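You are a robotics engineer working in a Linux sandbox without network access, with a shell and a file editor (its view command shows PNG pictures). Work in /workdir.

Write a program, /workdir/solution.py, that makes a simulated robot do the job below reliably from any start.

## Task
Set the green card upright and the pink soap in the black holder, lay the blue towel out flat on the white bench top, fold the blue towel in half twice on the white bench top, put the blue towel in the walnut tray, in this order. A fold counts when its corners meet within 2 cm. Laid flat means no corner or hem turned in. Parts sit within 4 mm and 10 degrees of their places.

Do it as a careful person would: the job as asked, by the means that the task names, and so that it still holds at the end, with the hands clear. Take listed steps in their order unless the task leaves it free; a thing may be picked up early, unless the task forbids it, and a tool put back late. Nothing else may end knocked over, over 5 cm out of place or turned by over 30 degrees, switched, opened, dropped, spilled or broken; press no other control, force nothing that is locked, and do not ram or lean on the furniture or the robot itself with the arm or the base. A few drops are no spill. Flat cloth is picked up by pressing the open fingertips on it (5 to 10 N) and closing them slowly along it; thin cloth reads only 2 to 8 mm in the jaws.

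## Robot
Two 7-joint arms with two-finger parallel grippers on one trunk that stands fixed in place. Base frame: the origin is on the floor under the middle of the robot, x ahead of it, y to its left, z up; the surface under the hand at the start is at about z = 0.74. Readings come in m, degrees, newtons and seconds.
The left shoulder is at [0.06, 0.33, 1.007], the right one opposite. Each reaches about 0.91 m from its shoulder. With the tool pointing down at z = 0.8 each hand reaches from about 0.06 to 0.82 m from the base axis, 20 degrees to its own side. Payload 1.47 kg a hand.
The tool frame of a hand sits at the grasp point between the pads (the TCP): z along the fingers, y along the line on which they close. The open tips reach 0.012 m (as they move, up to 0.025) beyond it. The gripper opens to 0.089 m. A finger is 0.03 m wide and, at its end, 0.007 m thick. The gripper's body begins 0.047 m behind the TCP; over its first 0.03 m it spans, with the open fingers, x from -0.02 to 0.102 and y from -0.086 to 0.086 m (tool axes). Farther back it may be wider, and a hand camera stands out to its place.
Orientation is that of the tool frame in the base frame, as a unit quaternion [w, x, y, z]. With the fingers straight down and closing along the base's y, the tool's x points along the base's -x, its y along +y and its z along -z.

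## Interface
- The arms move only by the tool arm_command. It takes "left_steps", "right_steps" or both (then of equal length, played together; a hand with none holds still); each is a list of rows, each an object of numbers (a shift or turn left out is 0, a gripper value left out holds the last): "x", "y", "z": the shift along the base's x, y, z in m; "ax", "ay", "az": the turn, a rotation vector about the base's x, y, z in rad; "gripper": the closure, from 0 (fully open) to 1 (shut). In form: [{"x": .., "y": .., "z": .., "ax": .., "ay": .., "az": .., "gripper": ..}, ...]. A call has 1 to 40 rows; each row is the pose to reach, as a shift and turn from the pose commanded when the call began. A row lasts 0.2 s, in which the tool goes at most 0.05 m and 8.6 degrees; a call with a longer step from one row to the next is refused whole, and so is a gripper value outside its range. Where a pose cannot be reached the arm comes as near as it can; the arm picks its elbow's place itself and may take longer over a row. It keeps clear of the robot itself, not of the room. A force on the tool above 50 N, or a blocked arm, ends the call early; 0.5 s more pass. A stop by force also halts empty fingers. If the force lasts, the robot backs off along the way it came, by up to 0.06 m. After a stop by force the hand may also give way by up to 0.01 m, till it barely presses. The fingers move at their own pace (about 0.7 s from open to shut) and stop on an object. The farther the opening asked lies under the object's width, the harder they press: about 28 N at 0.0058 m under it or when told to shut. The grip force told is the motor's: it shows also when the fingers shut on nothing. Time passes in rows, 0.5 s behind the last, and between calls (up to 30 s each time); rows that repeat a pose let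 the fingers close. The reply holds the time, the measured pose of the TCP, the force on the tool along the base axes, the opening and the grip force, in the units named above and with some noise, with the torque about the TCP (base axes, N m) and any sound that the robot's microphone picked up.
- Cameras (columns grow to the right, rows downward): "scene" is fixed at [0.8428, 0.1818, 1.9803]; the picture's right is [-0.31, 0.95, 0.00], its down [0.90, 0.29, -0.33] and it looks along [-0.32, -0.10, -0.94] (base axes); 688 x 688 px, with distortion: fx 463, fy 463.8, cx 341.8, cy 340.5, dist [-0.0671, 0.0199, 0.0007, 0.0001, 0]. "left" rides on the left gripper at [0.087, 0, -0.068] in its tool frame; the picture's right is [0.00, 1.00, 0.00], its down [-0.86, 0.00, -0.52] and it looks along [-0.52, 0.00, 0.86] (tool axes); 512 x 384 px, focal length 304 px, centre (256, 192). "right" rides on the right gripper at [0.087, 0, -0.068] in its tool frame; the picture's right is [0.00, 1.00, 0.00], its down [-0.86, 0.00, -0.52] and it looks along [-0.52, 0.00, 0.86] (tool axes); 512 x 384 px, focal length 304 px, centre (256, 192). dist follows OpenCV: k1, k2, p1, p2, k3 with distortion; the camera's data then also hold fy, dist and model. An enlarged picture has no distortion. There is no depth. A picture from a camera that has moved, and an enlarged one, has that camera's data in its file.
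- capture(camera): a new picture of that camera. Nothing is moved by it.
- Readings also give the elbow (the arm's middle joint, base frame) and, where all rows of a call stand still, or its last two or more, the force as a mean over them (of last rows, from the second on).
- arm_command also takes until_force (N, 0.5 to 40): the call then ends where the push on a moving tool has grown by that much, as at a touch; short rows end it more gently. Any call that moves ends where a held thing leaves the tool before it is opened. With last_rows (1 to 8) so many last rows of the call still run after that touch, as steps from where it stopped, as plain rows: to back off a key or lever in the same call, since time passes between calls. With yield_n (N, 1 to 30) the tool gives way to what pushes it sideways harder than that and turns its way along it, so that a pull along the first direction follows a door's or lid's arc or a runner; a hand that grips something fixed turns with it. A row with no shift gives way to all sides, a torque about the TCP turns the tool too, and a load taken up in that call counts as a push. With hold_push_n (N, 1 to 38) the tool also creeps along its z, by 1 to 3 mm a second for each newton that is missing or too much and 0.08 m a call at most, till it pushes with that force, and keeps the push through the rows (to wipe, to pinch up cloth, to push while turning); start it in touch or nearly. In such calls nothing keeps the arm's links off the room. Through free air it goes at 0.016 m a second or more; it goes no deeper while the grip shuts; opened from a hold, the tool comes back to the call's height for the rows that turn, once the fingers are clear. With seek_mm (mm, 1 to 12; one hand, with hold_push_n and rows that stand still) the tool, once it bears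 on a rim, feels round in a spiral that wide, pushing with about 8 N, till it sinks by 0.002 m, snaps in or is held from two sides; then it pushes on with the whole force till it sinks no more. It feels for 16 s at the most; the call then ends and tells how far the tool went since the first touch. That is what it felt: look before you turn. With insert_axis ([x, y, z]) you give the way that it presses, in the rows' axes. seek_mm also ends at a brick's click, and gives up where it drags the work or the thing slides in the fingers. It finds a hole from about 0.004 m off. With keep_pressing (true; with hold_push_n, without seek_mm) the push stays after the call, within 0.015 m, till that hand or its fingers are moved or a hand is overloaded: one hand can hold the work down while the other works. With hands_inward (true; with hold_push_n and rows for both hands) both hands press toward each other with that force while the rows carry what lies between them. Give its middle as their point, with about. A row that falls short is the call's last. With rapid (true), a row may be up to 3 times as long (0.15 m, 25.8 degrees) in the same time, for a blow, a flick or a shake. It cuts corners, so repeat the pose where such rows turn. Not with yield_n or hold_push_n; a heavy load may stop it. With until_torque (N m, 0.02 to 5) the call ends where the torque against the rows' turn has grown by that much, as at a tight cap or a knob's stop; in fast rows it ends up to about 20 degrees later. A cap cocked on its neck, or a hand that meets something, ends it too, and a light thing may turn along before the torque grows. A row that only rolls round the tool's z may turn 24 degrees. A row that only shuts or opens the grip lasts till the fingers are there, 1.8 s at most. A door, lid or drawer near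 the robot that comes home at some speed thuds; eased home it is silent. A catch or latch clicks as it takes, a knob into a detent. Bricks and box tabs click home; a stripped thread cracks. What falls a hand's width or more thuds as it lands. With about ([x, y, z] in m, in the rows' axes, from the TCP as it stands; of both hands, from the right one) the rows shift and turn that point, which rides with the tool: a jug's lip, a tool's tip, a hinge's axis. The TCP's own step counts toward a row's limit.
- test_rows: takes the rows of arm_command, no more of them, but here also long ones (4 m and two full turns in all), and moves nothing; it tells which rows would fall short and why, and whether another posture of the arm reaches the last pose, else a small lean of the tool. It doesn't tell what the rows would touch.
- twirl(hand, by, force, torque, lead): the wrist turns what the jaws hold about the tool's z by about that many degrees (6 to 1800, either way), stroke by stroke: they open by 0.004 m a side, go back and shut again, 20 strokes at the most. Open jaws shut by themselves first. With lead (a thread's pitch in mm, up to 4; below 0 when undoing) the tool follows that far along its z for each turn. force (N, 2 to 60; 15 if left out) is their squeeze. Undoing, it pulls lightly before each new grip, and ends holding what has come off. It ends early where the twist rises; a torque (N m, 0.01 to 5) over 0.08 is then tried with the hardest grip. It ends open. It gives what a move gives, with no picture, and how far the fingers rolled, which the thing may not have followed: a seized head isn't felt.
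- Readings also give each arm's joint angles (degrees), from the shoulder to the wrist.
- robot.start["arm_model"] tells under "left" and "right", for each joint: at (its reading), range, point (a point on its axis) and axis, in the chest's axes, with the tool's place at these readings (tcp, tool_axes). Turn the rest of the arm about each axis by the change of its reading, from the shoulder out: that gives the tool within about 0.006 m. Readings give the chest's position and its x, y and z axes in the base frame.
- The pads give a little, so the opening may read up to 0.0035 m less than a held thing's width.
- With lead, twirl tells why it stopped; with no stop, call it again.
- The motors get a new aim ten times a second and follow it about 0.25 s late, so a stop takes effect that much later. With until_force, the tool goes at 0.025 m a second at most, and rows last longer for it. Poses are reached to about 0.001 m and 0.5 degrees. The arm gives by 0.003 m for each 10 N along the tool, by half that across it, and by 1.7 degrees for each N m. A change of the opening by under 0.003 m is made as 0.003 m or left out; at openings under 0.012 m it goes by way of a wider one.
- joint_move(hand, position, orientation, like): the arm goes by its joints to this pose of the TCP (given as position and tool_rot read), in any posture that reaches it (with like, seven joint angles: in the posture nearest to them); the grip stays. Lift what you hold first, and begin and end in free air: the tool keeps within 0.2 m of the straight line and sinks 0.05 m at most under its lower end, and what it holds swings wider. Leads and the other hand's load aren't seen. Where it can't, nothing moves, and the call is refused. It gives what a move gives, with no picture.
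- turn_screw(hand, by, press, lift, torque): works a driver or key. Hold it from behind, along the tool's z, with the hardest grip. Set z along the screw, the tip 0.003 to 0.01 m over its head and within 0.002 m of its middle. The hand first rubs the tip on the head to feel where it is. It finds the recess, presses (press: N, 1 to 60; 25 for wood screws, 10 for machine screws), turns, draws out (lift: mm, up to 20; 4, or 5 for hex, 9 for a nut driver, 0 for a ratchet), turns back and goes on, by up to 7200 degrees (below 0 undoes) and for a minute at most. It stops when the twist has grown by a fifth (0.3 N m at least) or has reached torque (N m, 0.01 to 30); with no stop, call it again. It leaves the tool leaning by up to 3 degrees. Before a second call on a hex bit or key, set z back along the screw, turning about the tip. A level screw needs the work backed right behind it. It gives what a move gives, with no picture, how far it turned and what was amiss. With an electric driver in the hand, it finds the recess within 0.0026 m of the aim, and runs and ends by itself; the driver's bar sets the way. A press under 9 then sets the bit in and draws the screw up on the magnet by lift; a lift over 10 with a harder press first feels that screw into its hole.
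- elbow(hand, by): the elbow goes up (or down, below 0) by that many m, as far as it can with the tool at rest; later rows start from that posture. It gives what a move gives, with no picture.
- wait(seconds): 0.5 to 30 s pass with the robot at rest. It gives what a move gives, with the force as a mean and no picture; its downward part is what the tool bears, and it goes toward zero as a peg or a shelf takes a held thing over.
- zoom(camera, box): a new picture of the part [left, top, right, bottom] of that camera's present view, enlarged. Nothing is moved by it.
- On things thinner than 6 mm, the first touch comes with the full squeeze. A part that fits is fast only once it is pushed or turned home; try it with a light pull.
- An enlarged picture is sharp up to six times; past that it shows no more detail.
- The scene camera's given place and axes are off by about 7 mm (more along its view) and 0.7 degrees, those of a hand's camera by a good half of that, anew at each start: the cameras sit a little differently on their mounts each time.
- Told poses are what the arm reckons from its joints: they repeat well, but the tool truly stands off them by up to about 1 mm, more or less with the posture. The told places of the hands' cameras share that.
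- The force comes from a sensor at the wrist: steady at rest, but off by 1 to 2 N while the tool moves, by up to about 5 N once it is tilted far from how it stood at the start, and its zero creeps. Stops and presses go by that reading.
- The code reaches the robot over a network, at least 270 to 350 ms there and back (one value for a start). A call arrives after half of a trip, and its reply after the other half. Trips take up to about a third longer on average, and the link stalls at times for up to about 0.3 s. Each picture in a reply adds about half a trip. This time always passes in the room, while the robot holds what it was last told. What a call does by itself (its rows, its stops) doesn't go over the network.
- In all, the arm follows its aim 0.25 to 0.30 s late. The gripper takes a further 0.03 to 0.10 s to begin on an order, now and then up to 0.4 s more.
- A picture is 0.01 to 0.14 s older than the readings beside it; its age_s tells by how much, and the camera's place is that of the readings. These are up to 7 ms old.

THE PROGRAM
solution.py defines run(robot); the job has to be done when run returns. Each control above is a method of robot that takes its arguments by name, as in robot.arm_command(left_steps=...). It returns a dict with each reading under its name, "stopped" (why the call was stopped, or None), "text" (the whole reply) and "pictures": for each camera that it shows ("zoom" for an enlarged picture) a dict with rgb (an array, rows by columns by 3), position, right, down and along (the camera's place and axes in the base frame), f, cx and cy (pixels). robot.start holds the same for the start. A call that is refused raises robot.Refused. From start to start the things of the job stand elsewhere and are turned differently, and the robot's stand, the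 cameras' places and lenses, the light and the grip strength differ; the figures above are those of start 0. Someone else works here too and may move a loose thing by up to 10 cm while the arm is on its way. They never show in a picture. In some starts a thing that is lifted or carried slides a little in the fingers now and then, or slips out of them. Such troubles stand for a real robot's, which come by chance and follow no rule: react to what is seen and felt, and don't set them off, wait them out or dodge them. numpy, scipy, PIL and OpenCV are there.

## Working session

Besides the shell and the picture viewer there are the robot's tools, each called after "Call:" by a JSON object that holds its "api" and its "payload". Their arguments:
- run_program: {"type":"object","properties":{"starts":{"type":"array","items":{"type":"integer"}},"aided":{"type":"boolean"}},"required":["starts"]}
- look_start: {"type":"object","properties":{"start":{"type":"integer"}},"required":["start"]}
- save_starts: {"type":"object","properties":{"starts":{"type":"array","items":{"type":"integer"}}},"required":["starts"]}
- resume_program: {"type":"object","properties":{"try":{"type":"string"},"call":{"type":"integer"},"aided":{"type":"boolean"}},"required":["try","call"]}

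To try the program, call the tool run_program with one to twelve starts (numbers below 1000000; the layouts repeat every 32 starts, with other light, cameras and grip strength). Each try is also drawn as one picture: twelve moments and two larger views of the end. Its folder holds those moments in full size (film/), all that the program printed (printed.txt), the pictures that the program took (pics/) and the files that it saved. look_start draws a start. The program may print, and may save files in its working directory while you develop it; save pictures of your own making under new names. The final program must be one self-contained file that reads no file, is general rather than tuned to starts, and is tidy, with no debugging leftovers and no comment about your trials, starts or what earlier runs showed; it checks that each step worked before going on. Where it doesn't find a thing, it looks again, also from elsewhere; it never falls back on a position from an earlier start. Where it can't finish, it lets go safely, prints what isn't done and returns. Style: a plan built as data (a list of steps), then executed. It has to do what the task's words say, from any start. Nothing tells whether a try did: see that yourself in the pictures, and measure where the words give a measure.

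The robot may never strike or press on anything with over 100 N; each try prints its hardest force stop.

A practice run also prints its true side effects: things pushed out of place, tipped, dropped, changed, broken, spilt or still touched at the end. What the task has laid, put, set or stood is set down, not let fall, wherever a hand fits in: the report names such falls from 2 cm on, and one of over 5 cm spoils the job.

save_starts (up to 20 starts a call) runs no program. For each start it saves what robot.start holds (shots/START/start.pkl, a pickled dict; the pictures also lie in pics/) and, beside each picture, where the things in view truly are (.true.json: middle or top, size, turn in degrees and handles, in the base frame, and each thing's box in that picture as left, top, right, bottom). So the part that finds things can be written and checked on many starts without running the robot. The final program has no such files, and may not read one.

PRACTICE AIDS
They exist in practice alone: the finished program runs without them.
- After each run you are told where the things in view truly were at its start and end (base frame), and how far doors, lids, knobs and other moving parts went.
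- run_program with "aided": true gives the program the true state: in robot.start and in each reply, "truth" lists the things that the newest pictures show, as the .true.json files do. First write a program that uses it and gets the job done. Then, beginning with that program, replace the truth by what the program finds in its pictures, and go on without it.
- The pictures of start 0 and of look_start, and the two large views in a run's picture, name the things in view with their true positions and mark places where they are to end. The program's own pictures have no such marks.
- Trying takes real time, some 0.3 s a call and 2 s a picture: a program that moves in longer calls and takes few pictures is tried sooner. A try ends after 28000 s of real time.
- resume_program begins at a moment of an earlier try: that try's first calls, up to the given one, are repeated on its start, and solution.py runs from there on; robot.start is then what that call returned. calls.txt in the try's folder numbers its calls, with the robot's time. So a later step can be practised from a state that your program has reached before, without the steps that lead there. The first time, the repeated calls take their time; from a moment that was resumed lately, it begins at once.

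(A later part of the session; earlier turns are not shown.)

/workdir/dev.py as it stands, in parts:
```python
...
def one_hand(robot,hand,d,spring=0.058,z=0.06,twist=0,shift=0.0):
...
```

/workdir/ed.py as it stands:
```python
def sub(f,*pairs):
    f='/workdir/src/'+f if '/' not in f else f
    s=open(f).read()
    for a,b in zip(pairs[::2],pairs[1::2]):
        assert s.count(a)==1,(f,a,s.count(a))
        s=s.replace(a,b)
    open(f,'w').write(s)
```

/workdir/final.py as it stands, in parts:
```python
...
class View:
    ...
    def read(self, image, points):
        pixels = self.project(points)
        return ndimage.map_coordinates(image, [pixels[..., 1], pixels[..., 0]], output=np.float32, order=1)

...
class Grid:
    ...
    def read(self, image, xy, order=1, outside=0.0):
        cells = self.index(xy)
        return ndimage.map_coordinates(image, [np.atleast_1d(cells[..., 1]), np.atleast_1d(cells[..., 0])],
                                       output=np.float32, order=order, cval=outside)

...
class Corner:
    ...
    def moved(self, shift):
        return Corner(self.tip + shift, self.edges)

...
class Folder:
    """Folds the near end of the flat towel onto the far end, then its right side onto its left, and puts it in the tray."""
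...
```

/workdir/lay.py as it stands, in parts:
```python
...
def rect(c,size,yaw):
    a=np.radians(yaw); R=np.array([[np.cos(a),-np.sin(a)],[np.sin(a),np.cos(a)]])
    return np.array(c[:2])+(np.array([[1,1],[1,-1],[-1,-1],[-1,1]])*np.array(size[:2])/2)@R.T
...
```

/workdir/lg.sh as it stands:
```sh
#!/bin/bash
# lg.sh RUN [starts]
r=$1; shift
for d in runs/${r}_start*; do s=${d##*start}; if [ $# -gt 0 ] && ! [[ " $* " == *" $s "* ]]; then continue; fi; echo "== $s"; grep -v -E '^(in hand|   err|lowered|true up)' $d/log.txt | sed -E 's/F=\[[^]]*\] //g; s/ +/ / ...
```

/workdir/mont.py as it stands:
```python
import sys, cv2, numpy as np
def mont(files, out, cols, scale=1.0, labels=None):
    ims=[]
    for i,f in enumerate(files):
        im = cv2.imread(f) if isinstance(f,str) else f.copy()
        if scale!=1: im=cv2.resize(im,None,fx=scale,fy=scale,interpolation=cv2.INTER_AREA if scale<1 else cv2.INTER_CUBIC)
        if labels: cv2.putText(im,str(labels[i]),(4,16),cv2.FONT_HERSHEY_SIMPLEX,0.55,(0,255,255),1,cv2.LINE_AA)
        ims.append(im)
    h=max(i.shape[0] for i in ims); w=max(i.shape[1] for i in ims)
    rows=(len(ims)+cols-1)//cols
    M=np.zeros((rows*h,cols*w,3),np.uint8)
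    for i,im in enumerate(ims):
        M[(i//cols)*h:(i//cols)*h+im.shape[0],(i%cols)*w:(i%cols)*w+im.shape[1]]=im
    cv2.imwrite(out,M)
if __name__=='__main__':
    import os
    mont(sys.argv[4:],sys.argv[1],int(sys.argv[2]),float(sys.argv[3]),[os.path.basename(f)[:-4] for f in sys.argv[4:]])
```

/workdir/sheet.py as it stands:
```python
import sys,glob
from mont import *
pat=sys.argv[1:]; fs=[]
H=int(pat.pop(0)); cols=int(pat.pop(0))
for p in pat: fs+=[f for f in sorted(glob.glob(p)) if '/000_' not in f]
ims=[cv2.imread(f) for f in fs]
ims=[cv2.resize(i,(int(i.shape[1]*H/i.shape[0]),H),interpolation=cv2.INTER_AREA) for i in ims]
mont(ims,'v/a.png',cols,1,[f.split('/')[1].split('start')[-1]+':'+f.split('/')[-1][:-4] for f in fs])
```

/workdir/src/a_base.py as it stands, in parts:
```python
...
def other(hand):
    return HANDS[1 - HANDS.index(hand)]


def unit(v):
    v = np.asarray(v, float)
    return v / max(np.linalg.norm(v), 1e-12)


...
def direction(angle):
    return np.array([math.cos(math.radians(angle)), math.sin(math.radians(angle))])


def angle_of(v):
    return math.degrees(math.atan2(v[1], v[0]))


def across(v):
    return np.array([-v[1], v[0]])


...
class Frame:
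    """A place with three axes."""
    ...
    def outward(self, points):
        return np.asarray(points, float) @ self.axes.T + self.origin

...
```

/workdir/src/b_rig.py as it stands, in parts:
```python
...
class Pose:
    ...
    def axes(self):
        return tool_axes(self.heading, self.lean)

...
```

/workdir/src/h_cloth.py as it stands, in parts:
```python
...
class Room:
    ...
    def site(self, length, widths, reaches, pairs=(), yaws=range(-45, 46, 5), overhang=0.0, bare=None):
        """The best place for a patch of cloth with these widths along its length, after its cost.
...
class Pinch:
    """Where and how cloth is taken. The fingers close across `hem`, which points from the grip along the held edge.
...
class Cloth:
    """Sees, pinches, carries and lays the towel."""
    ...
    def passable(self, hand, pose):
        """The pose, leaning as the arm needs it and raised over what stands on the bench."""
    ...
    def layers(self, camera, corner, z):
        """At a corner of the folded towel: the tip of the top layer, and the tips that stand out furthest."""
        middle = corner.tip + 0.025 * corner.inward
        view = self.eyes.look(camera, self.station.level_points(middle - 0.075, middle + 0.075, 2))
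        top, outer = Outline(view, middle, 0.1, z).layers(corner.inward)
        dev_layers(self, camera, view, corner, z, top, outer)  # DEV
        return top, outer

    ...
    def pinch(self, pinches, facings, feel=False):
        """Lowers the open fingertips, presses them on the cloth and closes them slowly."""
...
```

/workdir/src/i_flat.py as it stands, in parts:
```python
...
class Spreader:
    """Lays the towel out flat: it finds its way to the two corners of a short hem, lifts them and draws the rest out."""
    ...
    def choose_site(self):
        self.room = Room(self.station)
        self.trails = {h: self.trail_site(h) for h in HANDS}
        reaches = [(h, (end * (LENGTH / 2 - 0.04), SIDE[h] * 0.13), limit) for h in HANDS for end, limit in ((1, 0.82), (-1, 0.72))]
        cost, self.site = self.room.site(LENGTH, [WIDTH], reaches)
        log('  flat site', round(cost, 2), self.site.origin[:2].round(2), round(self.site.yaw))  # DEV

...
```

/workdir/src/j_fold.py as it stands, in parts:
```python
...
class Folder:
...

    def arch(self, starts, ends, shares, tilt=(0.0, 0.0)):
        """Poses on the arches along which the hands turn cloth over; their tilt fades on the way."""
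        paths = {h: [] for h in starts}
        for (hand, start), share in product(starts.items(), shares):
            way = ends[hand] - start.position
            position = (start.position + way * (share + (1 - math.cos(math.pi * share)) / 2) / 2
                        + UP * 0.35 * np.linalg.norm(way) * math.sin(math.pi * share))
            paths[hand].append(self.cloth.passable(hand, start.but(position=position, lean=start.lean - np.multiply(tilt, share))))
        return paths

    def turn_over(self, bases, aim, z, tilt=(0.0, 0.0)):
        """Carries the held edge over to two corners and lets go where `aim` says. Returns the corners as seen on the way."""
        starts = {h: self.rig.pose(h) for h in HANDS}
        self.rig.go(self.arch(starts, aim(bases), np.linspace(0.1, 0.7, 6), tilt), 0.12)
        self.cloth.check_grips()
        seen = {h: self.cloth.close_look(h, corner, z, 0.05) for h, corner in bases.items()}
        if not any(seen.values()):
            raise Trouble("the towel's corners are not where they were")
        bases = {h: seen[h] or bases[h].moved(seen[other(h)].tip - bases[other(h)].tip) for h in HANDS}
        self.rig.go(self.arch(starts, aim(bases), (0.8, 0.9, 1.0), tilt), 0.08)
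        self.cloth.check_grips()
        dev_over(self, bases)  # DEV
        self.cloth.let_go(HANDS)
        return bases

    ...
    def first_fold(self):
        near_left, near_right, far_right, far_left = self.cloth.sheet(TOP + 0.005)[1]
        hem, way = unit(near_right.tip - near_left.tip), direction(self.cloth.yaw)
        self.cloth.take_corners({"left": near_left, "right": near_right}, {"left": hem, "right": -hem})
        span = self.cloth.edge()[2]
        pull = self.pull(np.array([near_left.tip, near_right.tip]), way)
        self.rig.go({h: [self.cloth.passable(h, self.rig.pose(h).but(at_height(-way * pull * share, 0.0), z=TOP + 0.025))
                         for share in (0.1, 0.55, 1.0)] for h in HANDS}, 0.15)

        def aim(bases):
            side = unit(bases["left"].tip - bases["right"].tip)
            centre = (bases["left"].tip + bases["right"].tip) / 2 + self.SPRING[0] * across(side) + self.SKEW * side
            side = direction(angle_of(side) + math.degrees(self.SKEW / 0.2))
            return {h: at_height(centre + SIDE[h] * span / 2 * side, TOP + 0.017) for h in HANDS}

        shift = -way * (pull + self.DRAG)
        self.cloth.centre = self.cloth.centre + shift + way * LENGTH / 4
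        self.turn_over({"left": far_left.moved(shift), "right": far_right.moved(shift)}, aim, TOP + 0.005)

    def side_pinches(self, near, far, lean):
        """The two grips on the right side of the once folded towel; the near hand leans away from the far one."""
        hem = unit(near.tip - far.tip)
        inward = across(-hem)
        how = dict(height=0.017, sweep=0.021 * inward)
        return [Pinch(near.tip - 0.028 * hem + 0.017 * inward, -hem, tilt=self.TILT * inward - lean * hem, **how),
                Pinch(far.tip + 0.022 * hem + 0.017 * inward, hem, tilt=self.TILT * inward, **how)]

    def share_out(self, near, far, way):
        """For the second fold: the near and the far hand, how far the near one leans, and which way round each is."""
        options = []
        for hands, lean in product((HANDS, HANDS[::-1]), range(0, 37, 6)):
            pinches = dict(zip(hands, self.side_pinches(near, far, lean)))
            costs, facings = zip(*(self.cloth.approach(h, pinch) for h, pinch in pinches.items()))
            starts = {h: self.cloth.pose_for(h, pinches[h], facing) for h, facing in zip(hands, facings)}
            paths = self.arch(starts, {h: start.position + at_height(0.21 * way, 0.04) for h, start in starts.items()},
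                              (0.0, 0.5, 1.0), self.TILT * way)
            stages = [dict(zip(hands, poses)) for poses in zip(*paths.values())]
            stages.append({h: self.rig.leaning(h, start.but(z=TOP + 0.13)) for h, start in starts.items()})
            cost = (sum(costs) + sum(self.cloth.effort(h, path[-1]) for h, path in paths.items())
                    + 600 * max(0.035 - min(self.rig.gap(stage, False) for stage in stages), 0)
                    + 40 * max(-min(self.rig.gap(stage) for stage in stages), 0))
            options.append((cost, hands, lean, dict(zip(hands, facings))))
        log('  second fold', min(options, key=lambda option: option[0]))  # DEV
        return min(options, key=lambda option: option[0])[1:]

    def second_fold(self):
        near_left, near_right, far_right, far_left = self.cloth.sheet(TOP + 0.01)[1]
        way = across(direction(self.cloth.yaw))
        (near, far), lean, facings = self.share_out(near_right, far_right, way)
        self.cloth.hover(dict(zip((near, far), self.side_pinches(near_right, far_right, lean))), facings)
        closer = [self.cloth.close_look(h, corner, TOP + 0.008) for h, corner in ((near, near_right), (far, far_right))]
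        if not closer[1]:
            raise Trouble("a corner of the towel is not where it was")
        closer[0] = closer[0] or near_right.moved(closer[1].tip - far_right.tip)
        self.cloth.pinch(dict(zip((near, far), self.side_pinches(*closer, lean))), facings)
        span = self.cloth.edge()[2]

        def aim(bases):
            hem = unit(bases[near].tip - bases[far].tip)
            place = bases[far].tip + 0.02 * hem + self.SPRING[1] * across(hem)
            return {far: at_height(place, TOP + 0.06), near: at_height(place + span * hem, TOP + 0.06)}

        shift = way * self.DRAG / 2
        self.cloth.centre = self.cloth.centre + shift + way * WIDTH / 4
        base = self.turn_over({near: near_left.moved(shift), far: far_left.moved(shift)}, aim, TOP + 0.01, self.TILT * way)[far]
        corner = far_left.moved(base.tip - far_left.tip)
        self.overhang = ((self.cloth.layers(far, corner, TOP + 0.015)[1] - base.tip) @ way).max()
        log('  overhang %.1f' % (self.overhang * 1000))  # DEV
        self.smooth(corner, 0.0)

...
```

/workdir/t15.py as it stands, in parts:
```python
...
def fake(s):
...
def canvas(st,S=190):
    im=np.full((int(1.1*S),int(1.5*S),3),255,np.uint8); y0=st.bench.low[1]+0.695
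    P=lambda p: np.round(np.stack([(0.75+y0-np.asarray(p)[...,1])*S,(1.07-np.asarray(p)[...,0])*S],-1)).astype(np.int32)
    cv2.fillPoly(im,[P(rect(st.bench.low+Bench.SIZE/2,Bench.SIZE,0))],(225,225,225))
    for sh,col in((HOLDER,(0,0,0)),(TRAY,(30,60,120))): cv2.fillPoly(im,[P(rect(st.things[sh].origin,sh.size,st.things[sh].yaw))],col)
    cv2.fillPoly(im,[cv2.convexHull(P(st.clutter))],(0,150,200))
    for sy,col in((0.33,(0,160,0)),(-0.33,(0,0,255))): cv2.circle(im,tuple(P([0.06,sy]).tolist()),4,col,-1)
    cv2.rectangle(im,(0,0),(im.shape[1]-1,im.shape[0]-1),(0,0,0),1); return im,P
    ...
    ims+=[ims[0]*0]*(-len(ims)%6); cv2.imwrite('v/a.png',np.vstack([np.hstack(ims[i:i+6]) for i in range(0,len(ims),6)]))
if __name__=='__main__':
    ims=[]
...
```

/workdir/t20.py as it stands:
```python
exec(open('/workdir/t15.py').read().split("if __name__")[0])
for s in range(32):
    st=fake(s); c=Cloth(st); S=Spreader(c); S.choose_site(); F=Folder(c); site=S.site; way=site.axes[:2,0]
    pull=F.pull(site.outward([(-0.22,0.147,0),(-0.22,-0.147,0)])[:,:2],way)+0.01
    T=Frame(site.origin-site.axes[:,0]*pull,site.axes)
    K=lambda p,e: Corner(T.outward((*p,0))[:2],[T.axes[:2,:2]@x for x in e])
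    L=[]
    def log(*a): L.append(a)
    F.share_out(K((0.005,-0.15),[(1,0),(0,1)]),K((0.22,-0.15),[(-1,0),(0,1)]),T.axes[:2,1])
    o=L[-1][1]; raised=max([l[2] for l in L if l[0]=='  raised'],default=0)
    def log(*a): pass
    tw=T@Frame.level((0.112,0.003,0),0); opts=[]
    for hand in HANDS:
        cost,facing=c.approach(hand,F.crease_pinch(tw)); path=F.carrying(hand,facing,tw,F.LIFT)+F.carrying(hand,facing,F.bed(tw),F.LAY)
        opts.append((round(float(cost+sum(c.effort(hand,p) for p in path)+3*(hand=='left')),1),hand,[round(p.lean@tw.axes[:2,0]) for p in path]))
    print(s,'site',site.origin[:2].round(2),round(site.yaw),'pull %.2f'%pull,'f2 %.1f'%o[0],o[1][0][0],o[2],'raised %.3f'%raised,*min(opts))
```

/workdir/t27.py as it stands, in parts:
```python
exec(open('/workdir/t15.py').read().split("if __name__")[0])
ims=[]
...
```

View /workdir/v/a.png

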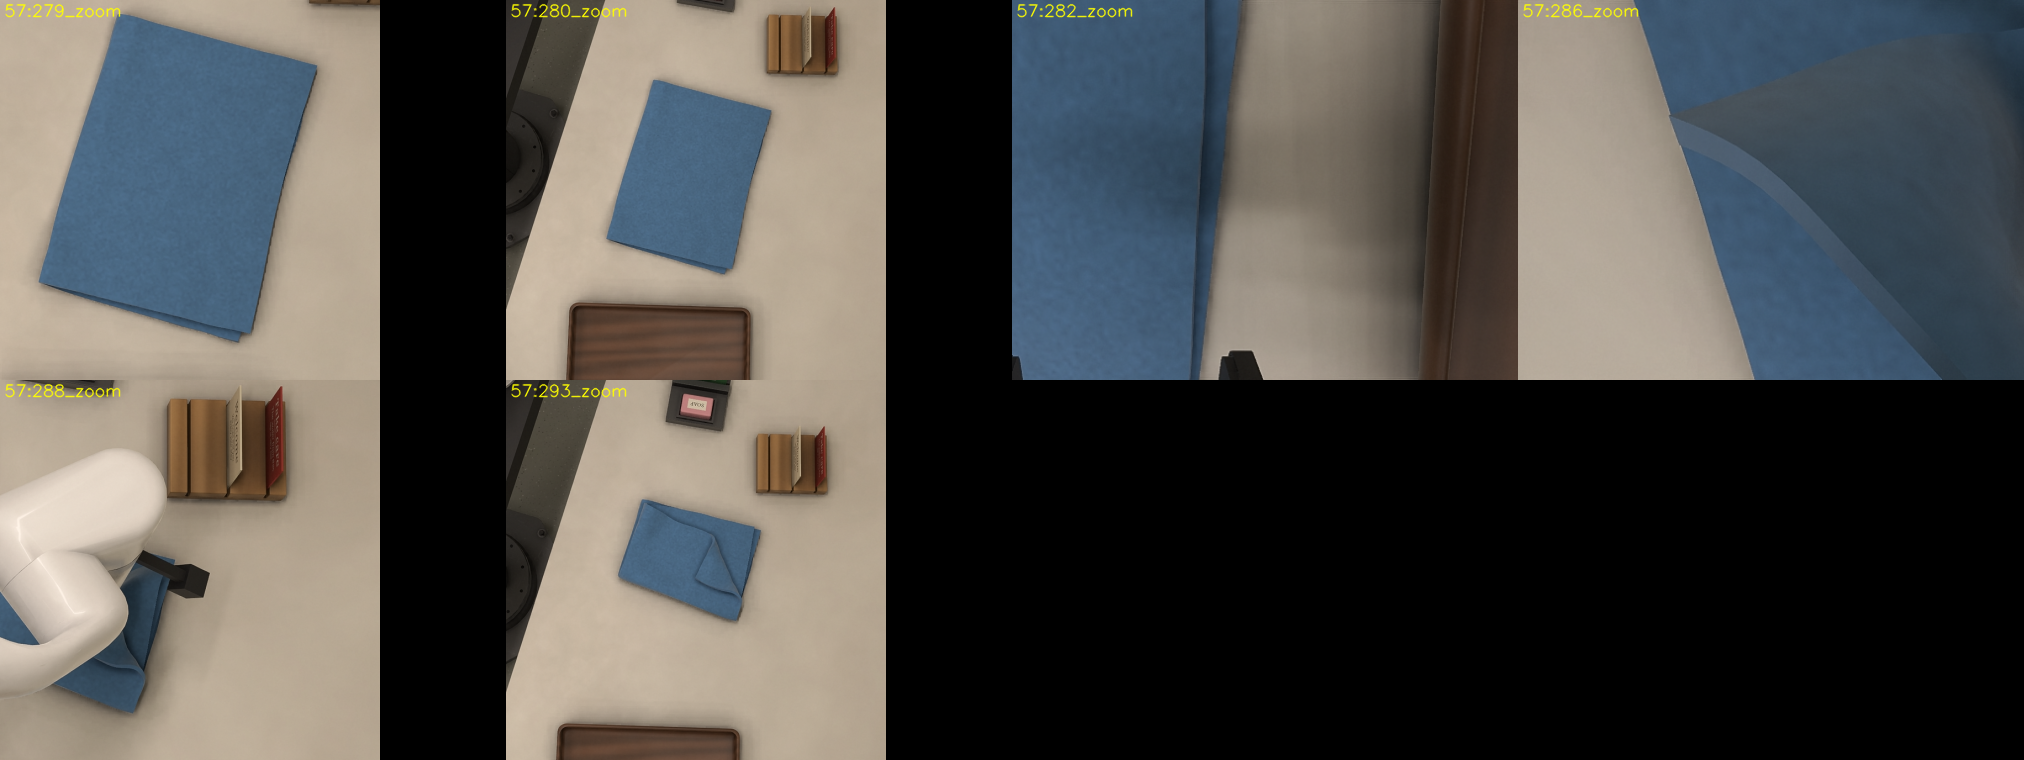

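```bash
cd /workdir; cat > solution.py <<'E'
exec(open('/workdir/dev.py').read())
def run(robot):
    one_hand(robot,'right',0.045)
E
```

```text
(no output)
```

Call:
{"api": "resume_program", "payload": {"try": "087_start57", "call": 233, "aided": true}}

```text
start 57: the program ran to its end; ended at 572 s after 13 calls; force stops 0; side effects: none; picture: runs/116_start57/film.png
truly, at the start (base frame, m): black holder middle [0.454, 0.364, 0.755], turned 7.0 degrees; green card middle [0.608, 0.286, 0.783], turned -75.0 degrees; pink soap middle [0.418, 0.2, 0.749], turned -164.0 degrees; blue towel middle [0.457, 0.03, 0.761], its own corners [[0.387, 0.034, 0.743], [0.47, -0.077, 0.743], [0.591, 0.126, 0.743], [0.344, 0.035, 0.766]], 28% lying open; white bench top top [0.629, 0.0, 0.74], turned -90.0 degrees; tray top [0.563, -0.332, 0.745], turned -75.0 degrees; cream card middle [0.648, 0.297, 0.783], turned -75.0 degrees; oak card rack middle [0.649, 0.297, 0.751], turned -75.0 degrees; red card middle [0.689, 0.309, 0.783], turned -75.0 degrees; walnut tray middle [0.563, -0.332, 0.752], turned -75.0 degrees
truly, at the end (base frame, m): black holder middle [0.454, 0.364, 0.755], turned 7.0 degrees; green card middle [0.45, 0.398, 0.791], turned 7.0 degrees; pink soap middle [0.456, 0.346, 0.765], turned -173.0 degrees; blue towel middle [0.53, 0.08, 0.754], its own corners [[0.624, 0.17, 0.754], [0.628, 0.169, 0.749], [0.628, 0.16, 0.743], [0.623, 0.154, 0.767]], 27% lying open; white bench top top [0.629, 0.0, 0.74], turned -90.0 degrees; tray top [0.563, -0.332, 0.745], turned -75.0 degrees; walnut tray middle [0.563, -0.332, 0.752], turned -75.0 degrees
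```

```bash
cd /workdir; cat runs/116_start57/log.txt | cut -c1-190; python3 sheet.py 330 4 'runs/116_start57/pics/28[6-9]_zoom.png' 'runs/116_start57/pics/29*_zoom.png'
```

```text
resumed /workdir/runs/108_start57/ck_233.pkl
[540 rt2] look 234 area 0.51 open 0.52 | 0.3 #1 d217 | 0.3 #3 d211 | 0.4 #2 d5
  close 236 right doubt 6.9 moved [-2.  1.] #3 d0.9
[555.7 rt24] pinched lean [14]  l: p=[0.3  0.52 1.  ] F=[-0.6  0.3  0.9] o=0.0402 r: p=[ 0.582 -0.1    0.745] F=[-0.7 -2.3  7.8] o=0.0086
  close 240 right doubt 0.0 moved [2. 7.] #1 d2.7
[562 rt37] over layers [[0, 0], [0, 9], [-14, -63], [-7, -40]] z [3, 11, 66, 85] # [2, 1, 3, 0] SPREAD 73.2 open 0.27 top 0.825
[571 rt47] look 246 area 0.26 open 0.27 | 0.0 #3 d148 | 0.2 #3 d212 | 3.2 #1 d4 | 4.7 #3 d257
  sides [143. 214. 155. 213.] filled 1.057
[571 rt47] TRUE layers [[0, 0], [0, 9], [-4, 10], [-5, -6]] z [3, 9, 14, 27] # [2, 1, 0, 3] SPREAD 16.0 open 0.27 top 0.789
```

View /workdir/v/a.png

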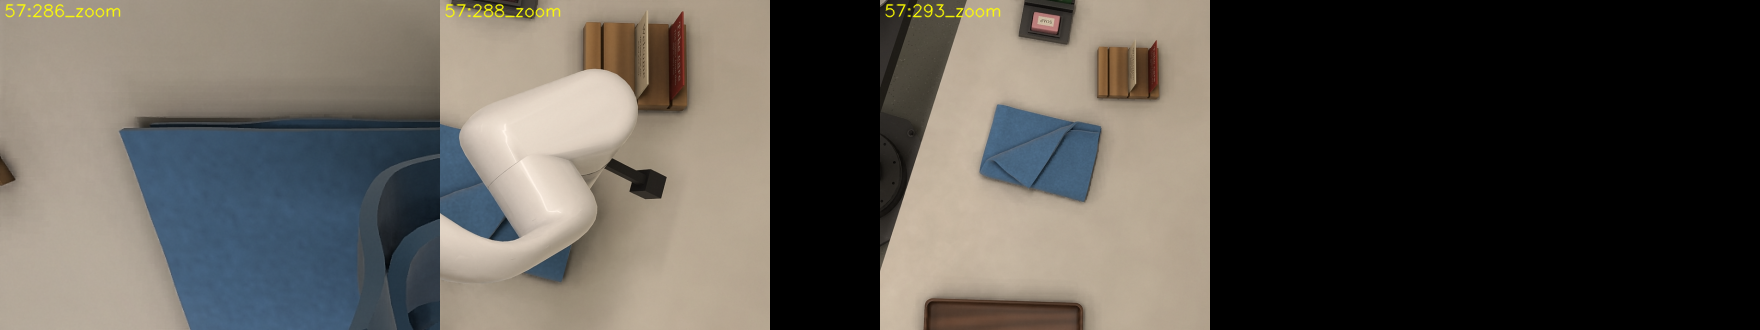

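```bash
cd /workdir; cat > t30.py <<'E'
exec(open('/workdir/t15.py').read().split("if __name__")[0])
ims=[]
for s in (8,9,12,17,23,27,29,6,7,10,31,21):
    st=fake(s); c=Cloth(st); S=Spreader(c); S.choose_site(); F=Folder(c); site=S.site; way=site.axes[:2,0]
    pull=F.pull(site.outward([(-0.22,0.147,0),(-0.22,-0.147,0)])[:,:2],way)+0.01
    T=Frame(site.origin-site.axes[:,0]*pull,site.axes)
    im,P=canvas(st,260)
    cv2.polylines(im,[P(rect(site.origin,(0.44,0.295),site.yaw))],True,(255,120,0),1)
    cv2.polylines(im,[P(rect(T.outward((0.11,0,0)),(0.22,0.295),site.yaw))],True,(255,0,0),2)
    for sy,col in((0.33,(0,160,0)),(-0.33,(0,0,255))):
        for r in (0.70,0.80): cv2.circle(im,tuple(P([0.06,sy]).tolist()),int(r*260),col,1,cv2.LINE_AA)
    cv2.putText(im,f'{s} {site.origin[:2].round(2)} {site.yaw:.0f} pull {pull:.2f} edge {st.bench.low[0]:.2f}',(2,12),0,0.45,(0,0,0),1); ims.append(im)
cv2.imwrite('v/a.png',np.vstack([np.hstack(ims[i:i+4]) for i in range(0,len(ims),4)]))
E
python3 t30.py
```

```text
(no output)
```

View /workdir/v/a.png

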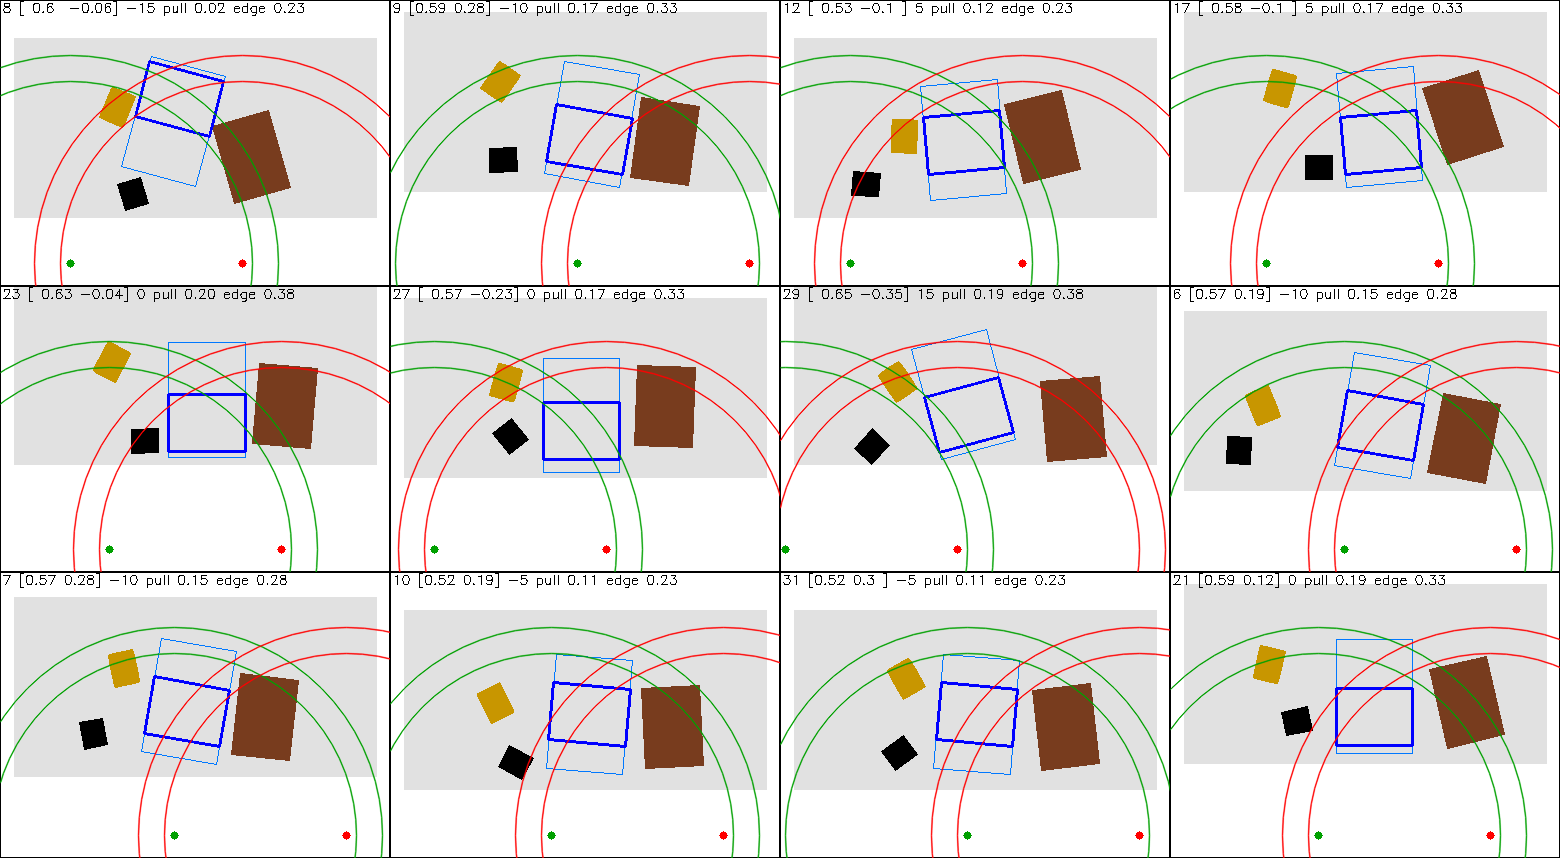

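```bash
cd /workdir; python3 - <<'E'
from ed import sub
sub('src/j_fold.py','''    def arch(self, starts, ends, shares, tilt=(0.0, 0.0)):
        """Poses on the arches along which the hands turn cloth over; their tilt fades on the way."""
''','''    def arch(self, starts, ends, shares, leans):
        """Poses on the arches along which the hands turn cloth over; they come upright on the way, but for `leans`."""
''','''            paths[hand].append(self.cloth.passable(hand, start.but(position=position, lean=start.lean - np.multiply(tilt, share))))
''','''            lean = (1 - share) * start.lean + share * leans.get(hand, 0.0)
            paths[hand].append(self.cloth.passable(hand, start.but(position=position, lean=lean)))
''','def turn_over(self, bases, aim, z, tilt=(0.0, 0.0)):','def turn_over(self, bases, aim, z, leans):',
'np.linspace(0.1, 0.7, 6), tilt), 0.12)','np.linspace(0.1, 0.7, 6), leans), 0.12)','(0.8, 0.9, 1.0), tilt), 0.08)','(0.8, 0.9, 1.0), leans), 0.08)',
'aim, TOP + 0.005)','aim, TOP + 0.005, {})',
'''    def side_pinches(self, near, far, lean):
        """The two grips on the right side of the once folded towel; the near hand leans away from the far one."""
        hem = unit(near.tip - far.tip)
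        inward = across(-hem)
        how = dict(height=0.017, sweep=0.021 * inward)
        return [Pinch(near.tip - 0.028 * hem + 0.017 * inward, -hem, tilt=self.TILT * inward - lean * hem, **how),
                Pinch(far.tip + 0.022 * hem + 0.017 * inward, hem, tilt=self.TILT * inward, **how)]
''','''    def side_pinches(self, near, far, lean, swing):
        """The two grips on the right side of the once folded towel.

        The far one takes both layers. The near one, by the crease, may be swung round and lean away from the other."""
        hem = unit(near.tip - far.tip)
        inward, line = across(-hem), direction(angle_of(-hem) + swing)
        return [Pinch(near.tip - 0.028 * hem + 0.021 * inward, line, tilt=lean * line, height=0.013),
                Pinch(far.tip + 0.022 * hem + 0.017 * inward, hem, tilt=self.TILT * inward, height=0.017, sweep=0.021 * inward)]
''','''        """For the second fold: the near and the far hand, how far the near one leans, and which way round each is."""
        options = []
        for hands, lean in product((HANDS, HANDS[::-1]), range(0, 37, 6)):
            pinches = dict(zip(hands, self.side_pinches(near, far, lean)))
''','''        """For the second fold: the near and the far hand, the near one's lean and swing, and which way round each is."""
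        options = []
        for hands, lean, swing in product((HANDS, HANDS[::-1]), range(0, 33, 8), X.get('swings', (0, -20, -40, 20))):
            pinches = dict(zip(hands, self.side_pinches(near, far, lean, swing)))
''','''                              (0.0, 0.5, 1.0), self.TILT * way)
''','''                              (0.0, 0.5, 1.0), {hands[0]: pinches[hands[0]].tilt})
''','''            cost = (sum(costs) + sum(''','''            cost = (sum(costs) + abs(swing) / 15 + sum(''',
'options.append((cost, hands, lean, dict(zip(hands, facings))))','options.append((cost, hands, (lean, swing), dict(zip(hands, facings))))',
'(near, far), lean, facings = self.share_out','(near, far), style, facings = self.share_out',
'self.side_pinches(near_right, far_right, lean))), facings)','self.side_pinches(near_right, far_right, *style))), facings)',
'''        self.cloth.pinch(dict(zip((near, far), self.side_pinches(*closer, lean))), facings)
''','''        pinches = dict(zip((near, far), self.side_pinches(*closer, *style)))
        self.cloth.pinch(pinches, facings)
''','''        base = self.turn_over({near: near_left.moved(shift), far: far_left.moved(shift)}, aim, TOP + 0.01, self.TILT * way)[far]
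''','''        bases = {near: near_left.moved(shift), far: far_left.moved(shift)}
        base = self.turn_over(bases, aim, TOP + 0.01, {near: pinches[near].tilt})[far]
''')
E
sed -i 's/o\[1\]\[0\]\[0\],o\[2\]/o[1][0][0],o[2]/' t20.py; time python3 t20.py
```

```text
0 site [ 0.62 -0.  ] 0 pull 0.19 f2 3.7 l (0, 0) raised 0.000 24.0 right [0, 12, 12, 11, 3]
1 site [0.56 0.02] 0 pull 0.16 f2 3.6 l (0, 0) raised 0.000 24.0 right [0, -15, -15, -14, -4]
2 site [ 0.51 -0.05] 0 pull 0.11 f2 4.0 l (0, 0) raised 0.000 23.6 right [0, -1, -1, -1, 0]
3 site [0.51 0.01] 0 pull 0.11 f2 3.6 l (0, 0) raised 0.000 23.7 right [0, 9, 9, 8, 2]
4 site [ 0.51 -0.05] 0 pull 0.11 f2 4.0 l (0, 0) raised 0.000 23.6 right [0, -7, -7, -6, -2]
5 site [0.55 0.03] 0 pull 0.15 f2 3.5 l (0, 0) raised 0.000 23.8 right [0, 13, 13, 12, 3]
6 site [0.57 0.19] -10 pull 0.15 f2 6.4 r (8, 0) raised 0.000 26.8 left [0, -1, -1, -1, 0]
7 site [0.57 0.28] -10 pull 0.15 f2 10.9 r (8, 0) raised 0.004 26.7 left [0, 3, 3, 2, 1]
8 site [ 0.6  -0.06] -15 pull 0.02 f2 26.2 l (32, -40) raised 0.032 24.4 right [11, 20, 20, 18, 5]
9 site [0.59 0.28] -10 pull 0.17 f2 21.8 r (8, 0) raised 0.020 26.7 left [0, 1, 1, 1, 0]
10 site [0.52 0.19] -5 pull 0.11 f2 5.8 r (8, 0) raised 0.000 27.2 left [0, 5, 5, 5, 1]
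11 site [ 0.62 -0.12] 0 pull 0.19 f2 4.2 l (0, 0) raised 0.000 23.6 right [0, 1, 1, 1, 0]
12 site [ 0.53 -0.1 ] 5 pull 0.12 f2 17.4 l (0, 0) raised 0.020 23.7 right [0, 6, 6, 5, 2]
13 site [ 0.57 -0.  ] 0 pull 0.17 f2 3.7 l (0, 0) raised 0.000 23.7 right [0, 3, 3, 2, 1]
14 site [ 0.62 -0.02] 0 pull 0.19 f2 8.6 l (0, 0) raised 0.016 24.7 right [0, 5, -9, -8, -2]
15 site [ 0.51 -0.08] 0 pull 0.11 f2 4.1 l (0, 0) raised 0.000 23.9 right [0, 9, 9, 8, 2]
16 site [ 0.62 -0.  ] 0 pull 0.19 f2 3.7 l (0, 0) raised 0.000 23.7 right [0, 9, 9, 8, 2]
17 site [ 0.58 -0.1 ] 5 pull 0.17 f2 4.3 l (0, 0) raised 0.000 23.8 right [0, 9, 9, 8, 2]
18 site [0.55 0.07] 0 pull 0.15 f2 3.8 l (8, 0) raised 0.000 23.9 right [0, 17, 17, 16, 5]
19 site [ 0.52 -0.08] 5 pull 0.11 f2 4.5 l (0, 0) raised 0.004 24.1 right [0, 13, 13, 12, 3]
20 site [ 0.62 -0.04] 0 pull 0.19 f2 3.9 l (0, 0) raised 0.000 23.7 right [0, 10, 10, 10, 3]
21 site [0.59 0.12] 0 pull 0.19 f2 4.6 l (8, 0) raised 0.000 23.7 right [3, 9, 9, 8, 2]
22 site [ 0.51 -0.04] 0 pull 0.11 f2 3.9 l (0, 0) raised 0.000 24.2 right [0, 18, 18, 16, 5]
23 site [ 0.63 -0.04] 0 pull 0.20 f2 4.8 l (0, 0) raised 0.012 23.5 right [0, -3, -3, -3, -1]
24 site [0.6  0.04] -10 pull 0.18 f2 5.1 l (8, 20) raised 0.000 23.7 right [0, 12, 12, 11, 3]
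25 site [0.55 0.03] 0 pull 0.15 f2 3.5 l (0, 0) raised 0.000 23.7 right [0, 10, 10, 9, 3]
26 site [0.54 0.08] 0 pull 0.14 f2 3.8 l (8, 0) raised 0.000 23.8 right [0, 1, 1, 1, 0]
27 site [ 0.57 -0.23] 0 pull 0.17 f2 9.9 l (8, -20) raised 0.000 23.6 right [0, -1, -1, -1, 0]
28 site [0.52 0.15] -5 pull 0.11 f2 5.7 r (8, 0) raised 0.000 25.4 right [16, 3, 3, 2, 1]
29 site [ 0.65 -0.35] 15 pull 0.19 f2 269.3 l (8, -40) raised 0.000 24.2 right [0, -7, -7, -6, -2]
30 site [ 0.67 -0.06] 0 pull 0.19 f2 4.7 l (8, 0) raised 0.000 24.2 right [0, 15, 15, 14, 4]
31 site [0.52 0.3 ] -5 pull 0.11 f2 9.4 r (8, 0) raised 0.000 27.1 left [0, 8, 8, 7, 2]
real	1m1.342s
user	1m7.576s
sys	0m0.766s
```

```bash
cd /workdir; cat > solution.py <<'E'
exec(open('/workdir/dev.py').read())
MAXBACK=0
E
```

```text
(no output)
```

Call:
{"api": "resume_program", "payload": {"try": "113_start12", "call": 209, "aided": true}}

```text
start 12: the program ran to its end; ended at 530 s after 47 calls; force stops 0; side effects: none; picture: runs/117_start12/film.png
truly, at the start (base frame, m): black holder middle [0.364, 0.272, 0.755], turned -94.0 degrees; green card middle [0.506, 0.123, 0.783], turned -92.0 degrees; pink soap middle [0.357, 0.103, 0.749], turned 146.0 degrees; blue towel middle [0.419, -0.049, 0.759], its own corners [[0.351, -0.05, 0.743], [0.442, -0.155, 0.743], [0.532, 0.068, 0.743], [0.29, -0.029, 0.758]], 31% lying open; white bench top top [0.579, -0.15, 0.74], turned -90.0 degrees; tray top [0.545, -0.408, 0.745], turned -76.0 degrees; walnut tray middle [0.545, -0.408, 0.752], turned -76.0 degrees; cream card middle [0.548, 0.122, 0.783], turned -92.0 degrees; red card middle [0.59, 0.121, 0.783], turned -92.0 degrees; oak card rack middle [0.548, 0.122, 0.751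], turned -92.0 degrees
truly, at the end (base frame, m): black holder middle [0.364, 0.272, 0.755], turned -94.0 degrees; green card middle [0.396, 0.27, 0.791], turned -94.0 degrees; pink soap middle [0.347, 0.274, 0.765], turned -94.0 degrees; blue towel middle [0.556, -0.383, 0.759], its own corners [[0.616, -0.27, 0.759], [0.619, -0.269, 0.753], [0.627, -0.268, 0.748], [0.591, -0.465, 0.748]], 26% lying open; white bench top top [0.579, -0.15, 0.74], turned -90.0 degrees; tray top [0.556, -0.373, 0.745], turned -70.0 degrees; walnut tray middle [0.556, -0.373, 0.752], turned -70.0 degrees
```

```bash
cd /workdir; W=200 ./lg.sh 117 | grep -v -E 'survey|again|raised'; python3 sheet.py 300 6 'runs/117_start12/film/*'
```

```text
== 12
resumed /workdir/runs/113_start12/ck_209.pkl
[444 rt638] look 210 area 0.51 open 0.52 | 0.2 #3 d211 | 0.5 #1 d209
 second fold (np.float64(30.667294062507295), ('left', 'right'), (0, 0), {'left': 180, 'right': 180})
 close 213 left doubt 0.0 moved [-12. -0.] #3 d221.6
 close 214 right doubt 3.0 moved [-3. 2.] #3 d2.6
[461.6 rt657] pinched lean [0, 14] l: p=[ 0.448 -0.253 0.745] o=0.0105 r: p=[ 0.619 -0.222 0.754] o=0.0249
 close 218 left doubt 2.1 moved [-26. -22.] #3 d217.2
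 close 219 right doubt 5.8 moved [-20. -0.] #1 d2.0
 layers 224 right est [[13, -12], [6, -1], [5, 0]] 17.7 | true [[-5, 10], [-9, 9]] SPREAD 12.8 top err [0, 1]
 overhang -2.4
 layers 229 right est [[13, -12], [6, -2], [5, 0]] 17.5 | true [[-5, 10], [-9, 9]] SPREAD 12.8 top err [0, 0]
[488 rt691] look 233 area 0.27 open 0.29 | 0.2 #3 d105 | 1.2 #3 d13 | 3.4 #3 d201 | 3.9 #3 d118
 sides [134.3 213.5 151.1 219.8] filled 1.149 yaw 9 [ 0.508 -0.06 ]
[488 rt691] TRUE top-base L,R [[-4, 10], [106, 186]] z [13, 7, 3, 3] open 0.29
 layers 234 scene est [[8, -12], [3, -1], [1, 0]] 14.8 | true [[-4, 10], [-9, 10]] SPREAD 12.8 top err [3, -7]
[488 rt692] CK 234 STEP 6 put the blue towel in the walnut t
[488 rt693] look 235 area 0.27 open 0.29 | 0.2 #3 d106 | 1.4 #3 d12 | 3.5 #3 d203 | 3.9 #3 d119
 carrier [(np.float64(338.3370774068005), 'left', 180), (np.float64(23.71825878734295), 'right', 180)]
[502.4 rt707] pinched lean [14] l: p=[0.3 0.52 1. ] o=0.0399 r: p=[ 0.52 -0.078 0.752] o=0.0255
[518 rt745] look 247 area 0.24 open 0.26 | 3.2 #3 d9 | 3.9 #3 d117 | 4.4 #3 d188
 layers 249 right est [[16, -7], [15, -5], [1, 0]] 17.2 | true [[-8, 2], [-11, 3]] SPREAD 11.2 top err [0, 0]
[526 rt754] look 254 area 0.24 open 0.26 | 2.8 #3 d9 | 3.9 #3 d118 | 4.5 #3 d187
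 over the rim -16.7
[526 rt755] look 255 area 0.24 open 0.26 | 2.9 #3 d9 | 4.0 #3 d187 | 4.2 #3 d117
 sides [129.9 198.9 140.5 215.1] filled 1.124 yaw 24 [ 0.565 -0.378]
[526 rt755] TRUE top-base L,R [[-8, 2], [102, 168]] z [19, 13, 8, 8] open 0.26
 layers 256 scene est [[11, -3], [11, -3], [3, 0]] 10.9 | true [[-8, 2], [-11, 3]] SPREAD 11.2 top err [4, -5]
[526 rt756] END []
```

```bash
cd /workdir; ls runs/117_start12/pics | grep png | tail -42 | tr '\n' ' '; python3 sheet.py 330 5 'runs/117_start12/o_233.png' 'runs/117_start12/o_255.png' 'runs/117_start12/c_21[3489].png' 'runs/113_start12/o_210.png'
```

```text
251_zoom.png 252_zoom.png 255_zoom.png 256_zoom.png 260_zoom.png 262_zoom.png 264_right.png 267_zoom.png 272_zoom.png 274_zoom.png 275_zoom.png 276_zoom.png 278_zoom.png 279_zoom.png 281_right.png 285_zoom.png 292_zoom.png 294_zoom.png 296_zoom.png 297_zoom.png 298_zoom.png 299_zoom.png 300_zoom.png 301_zoom.png 
```

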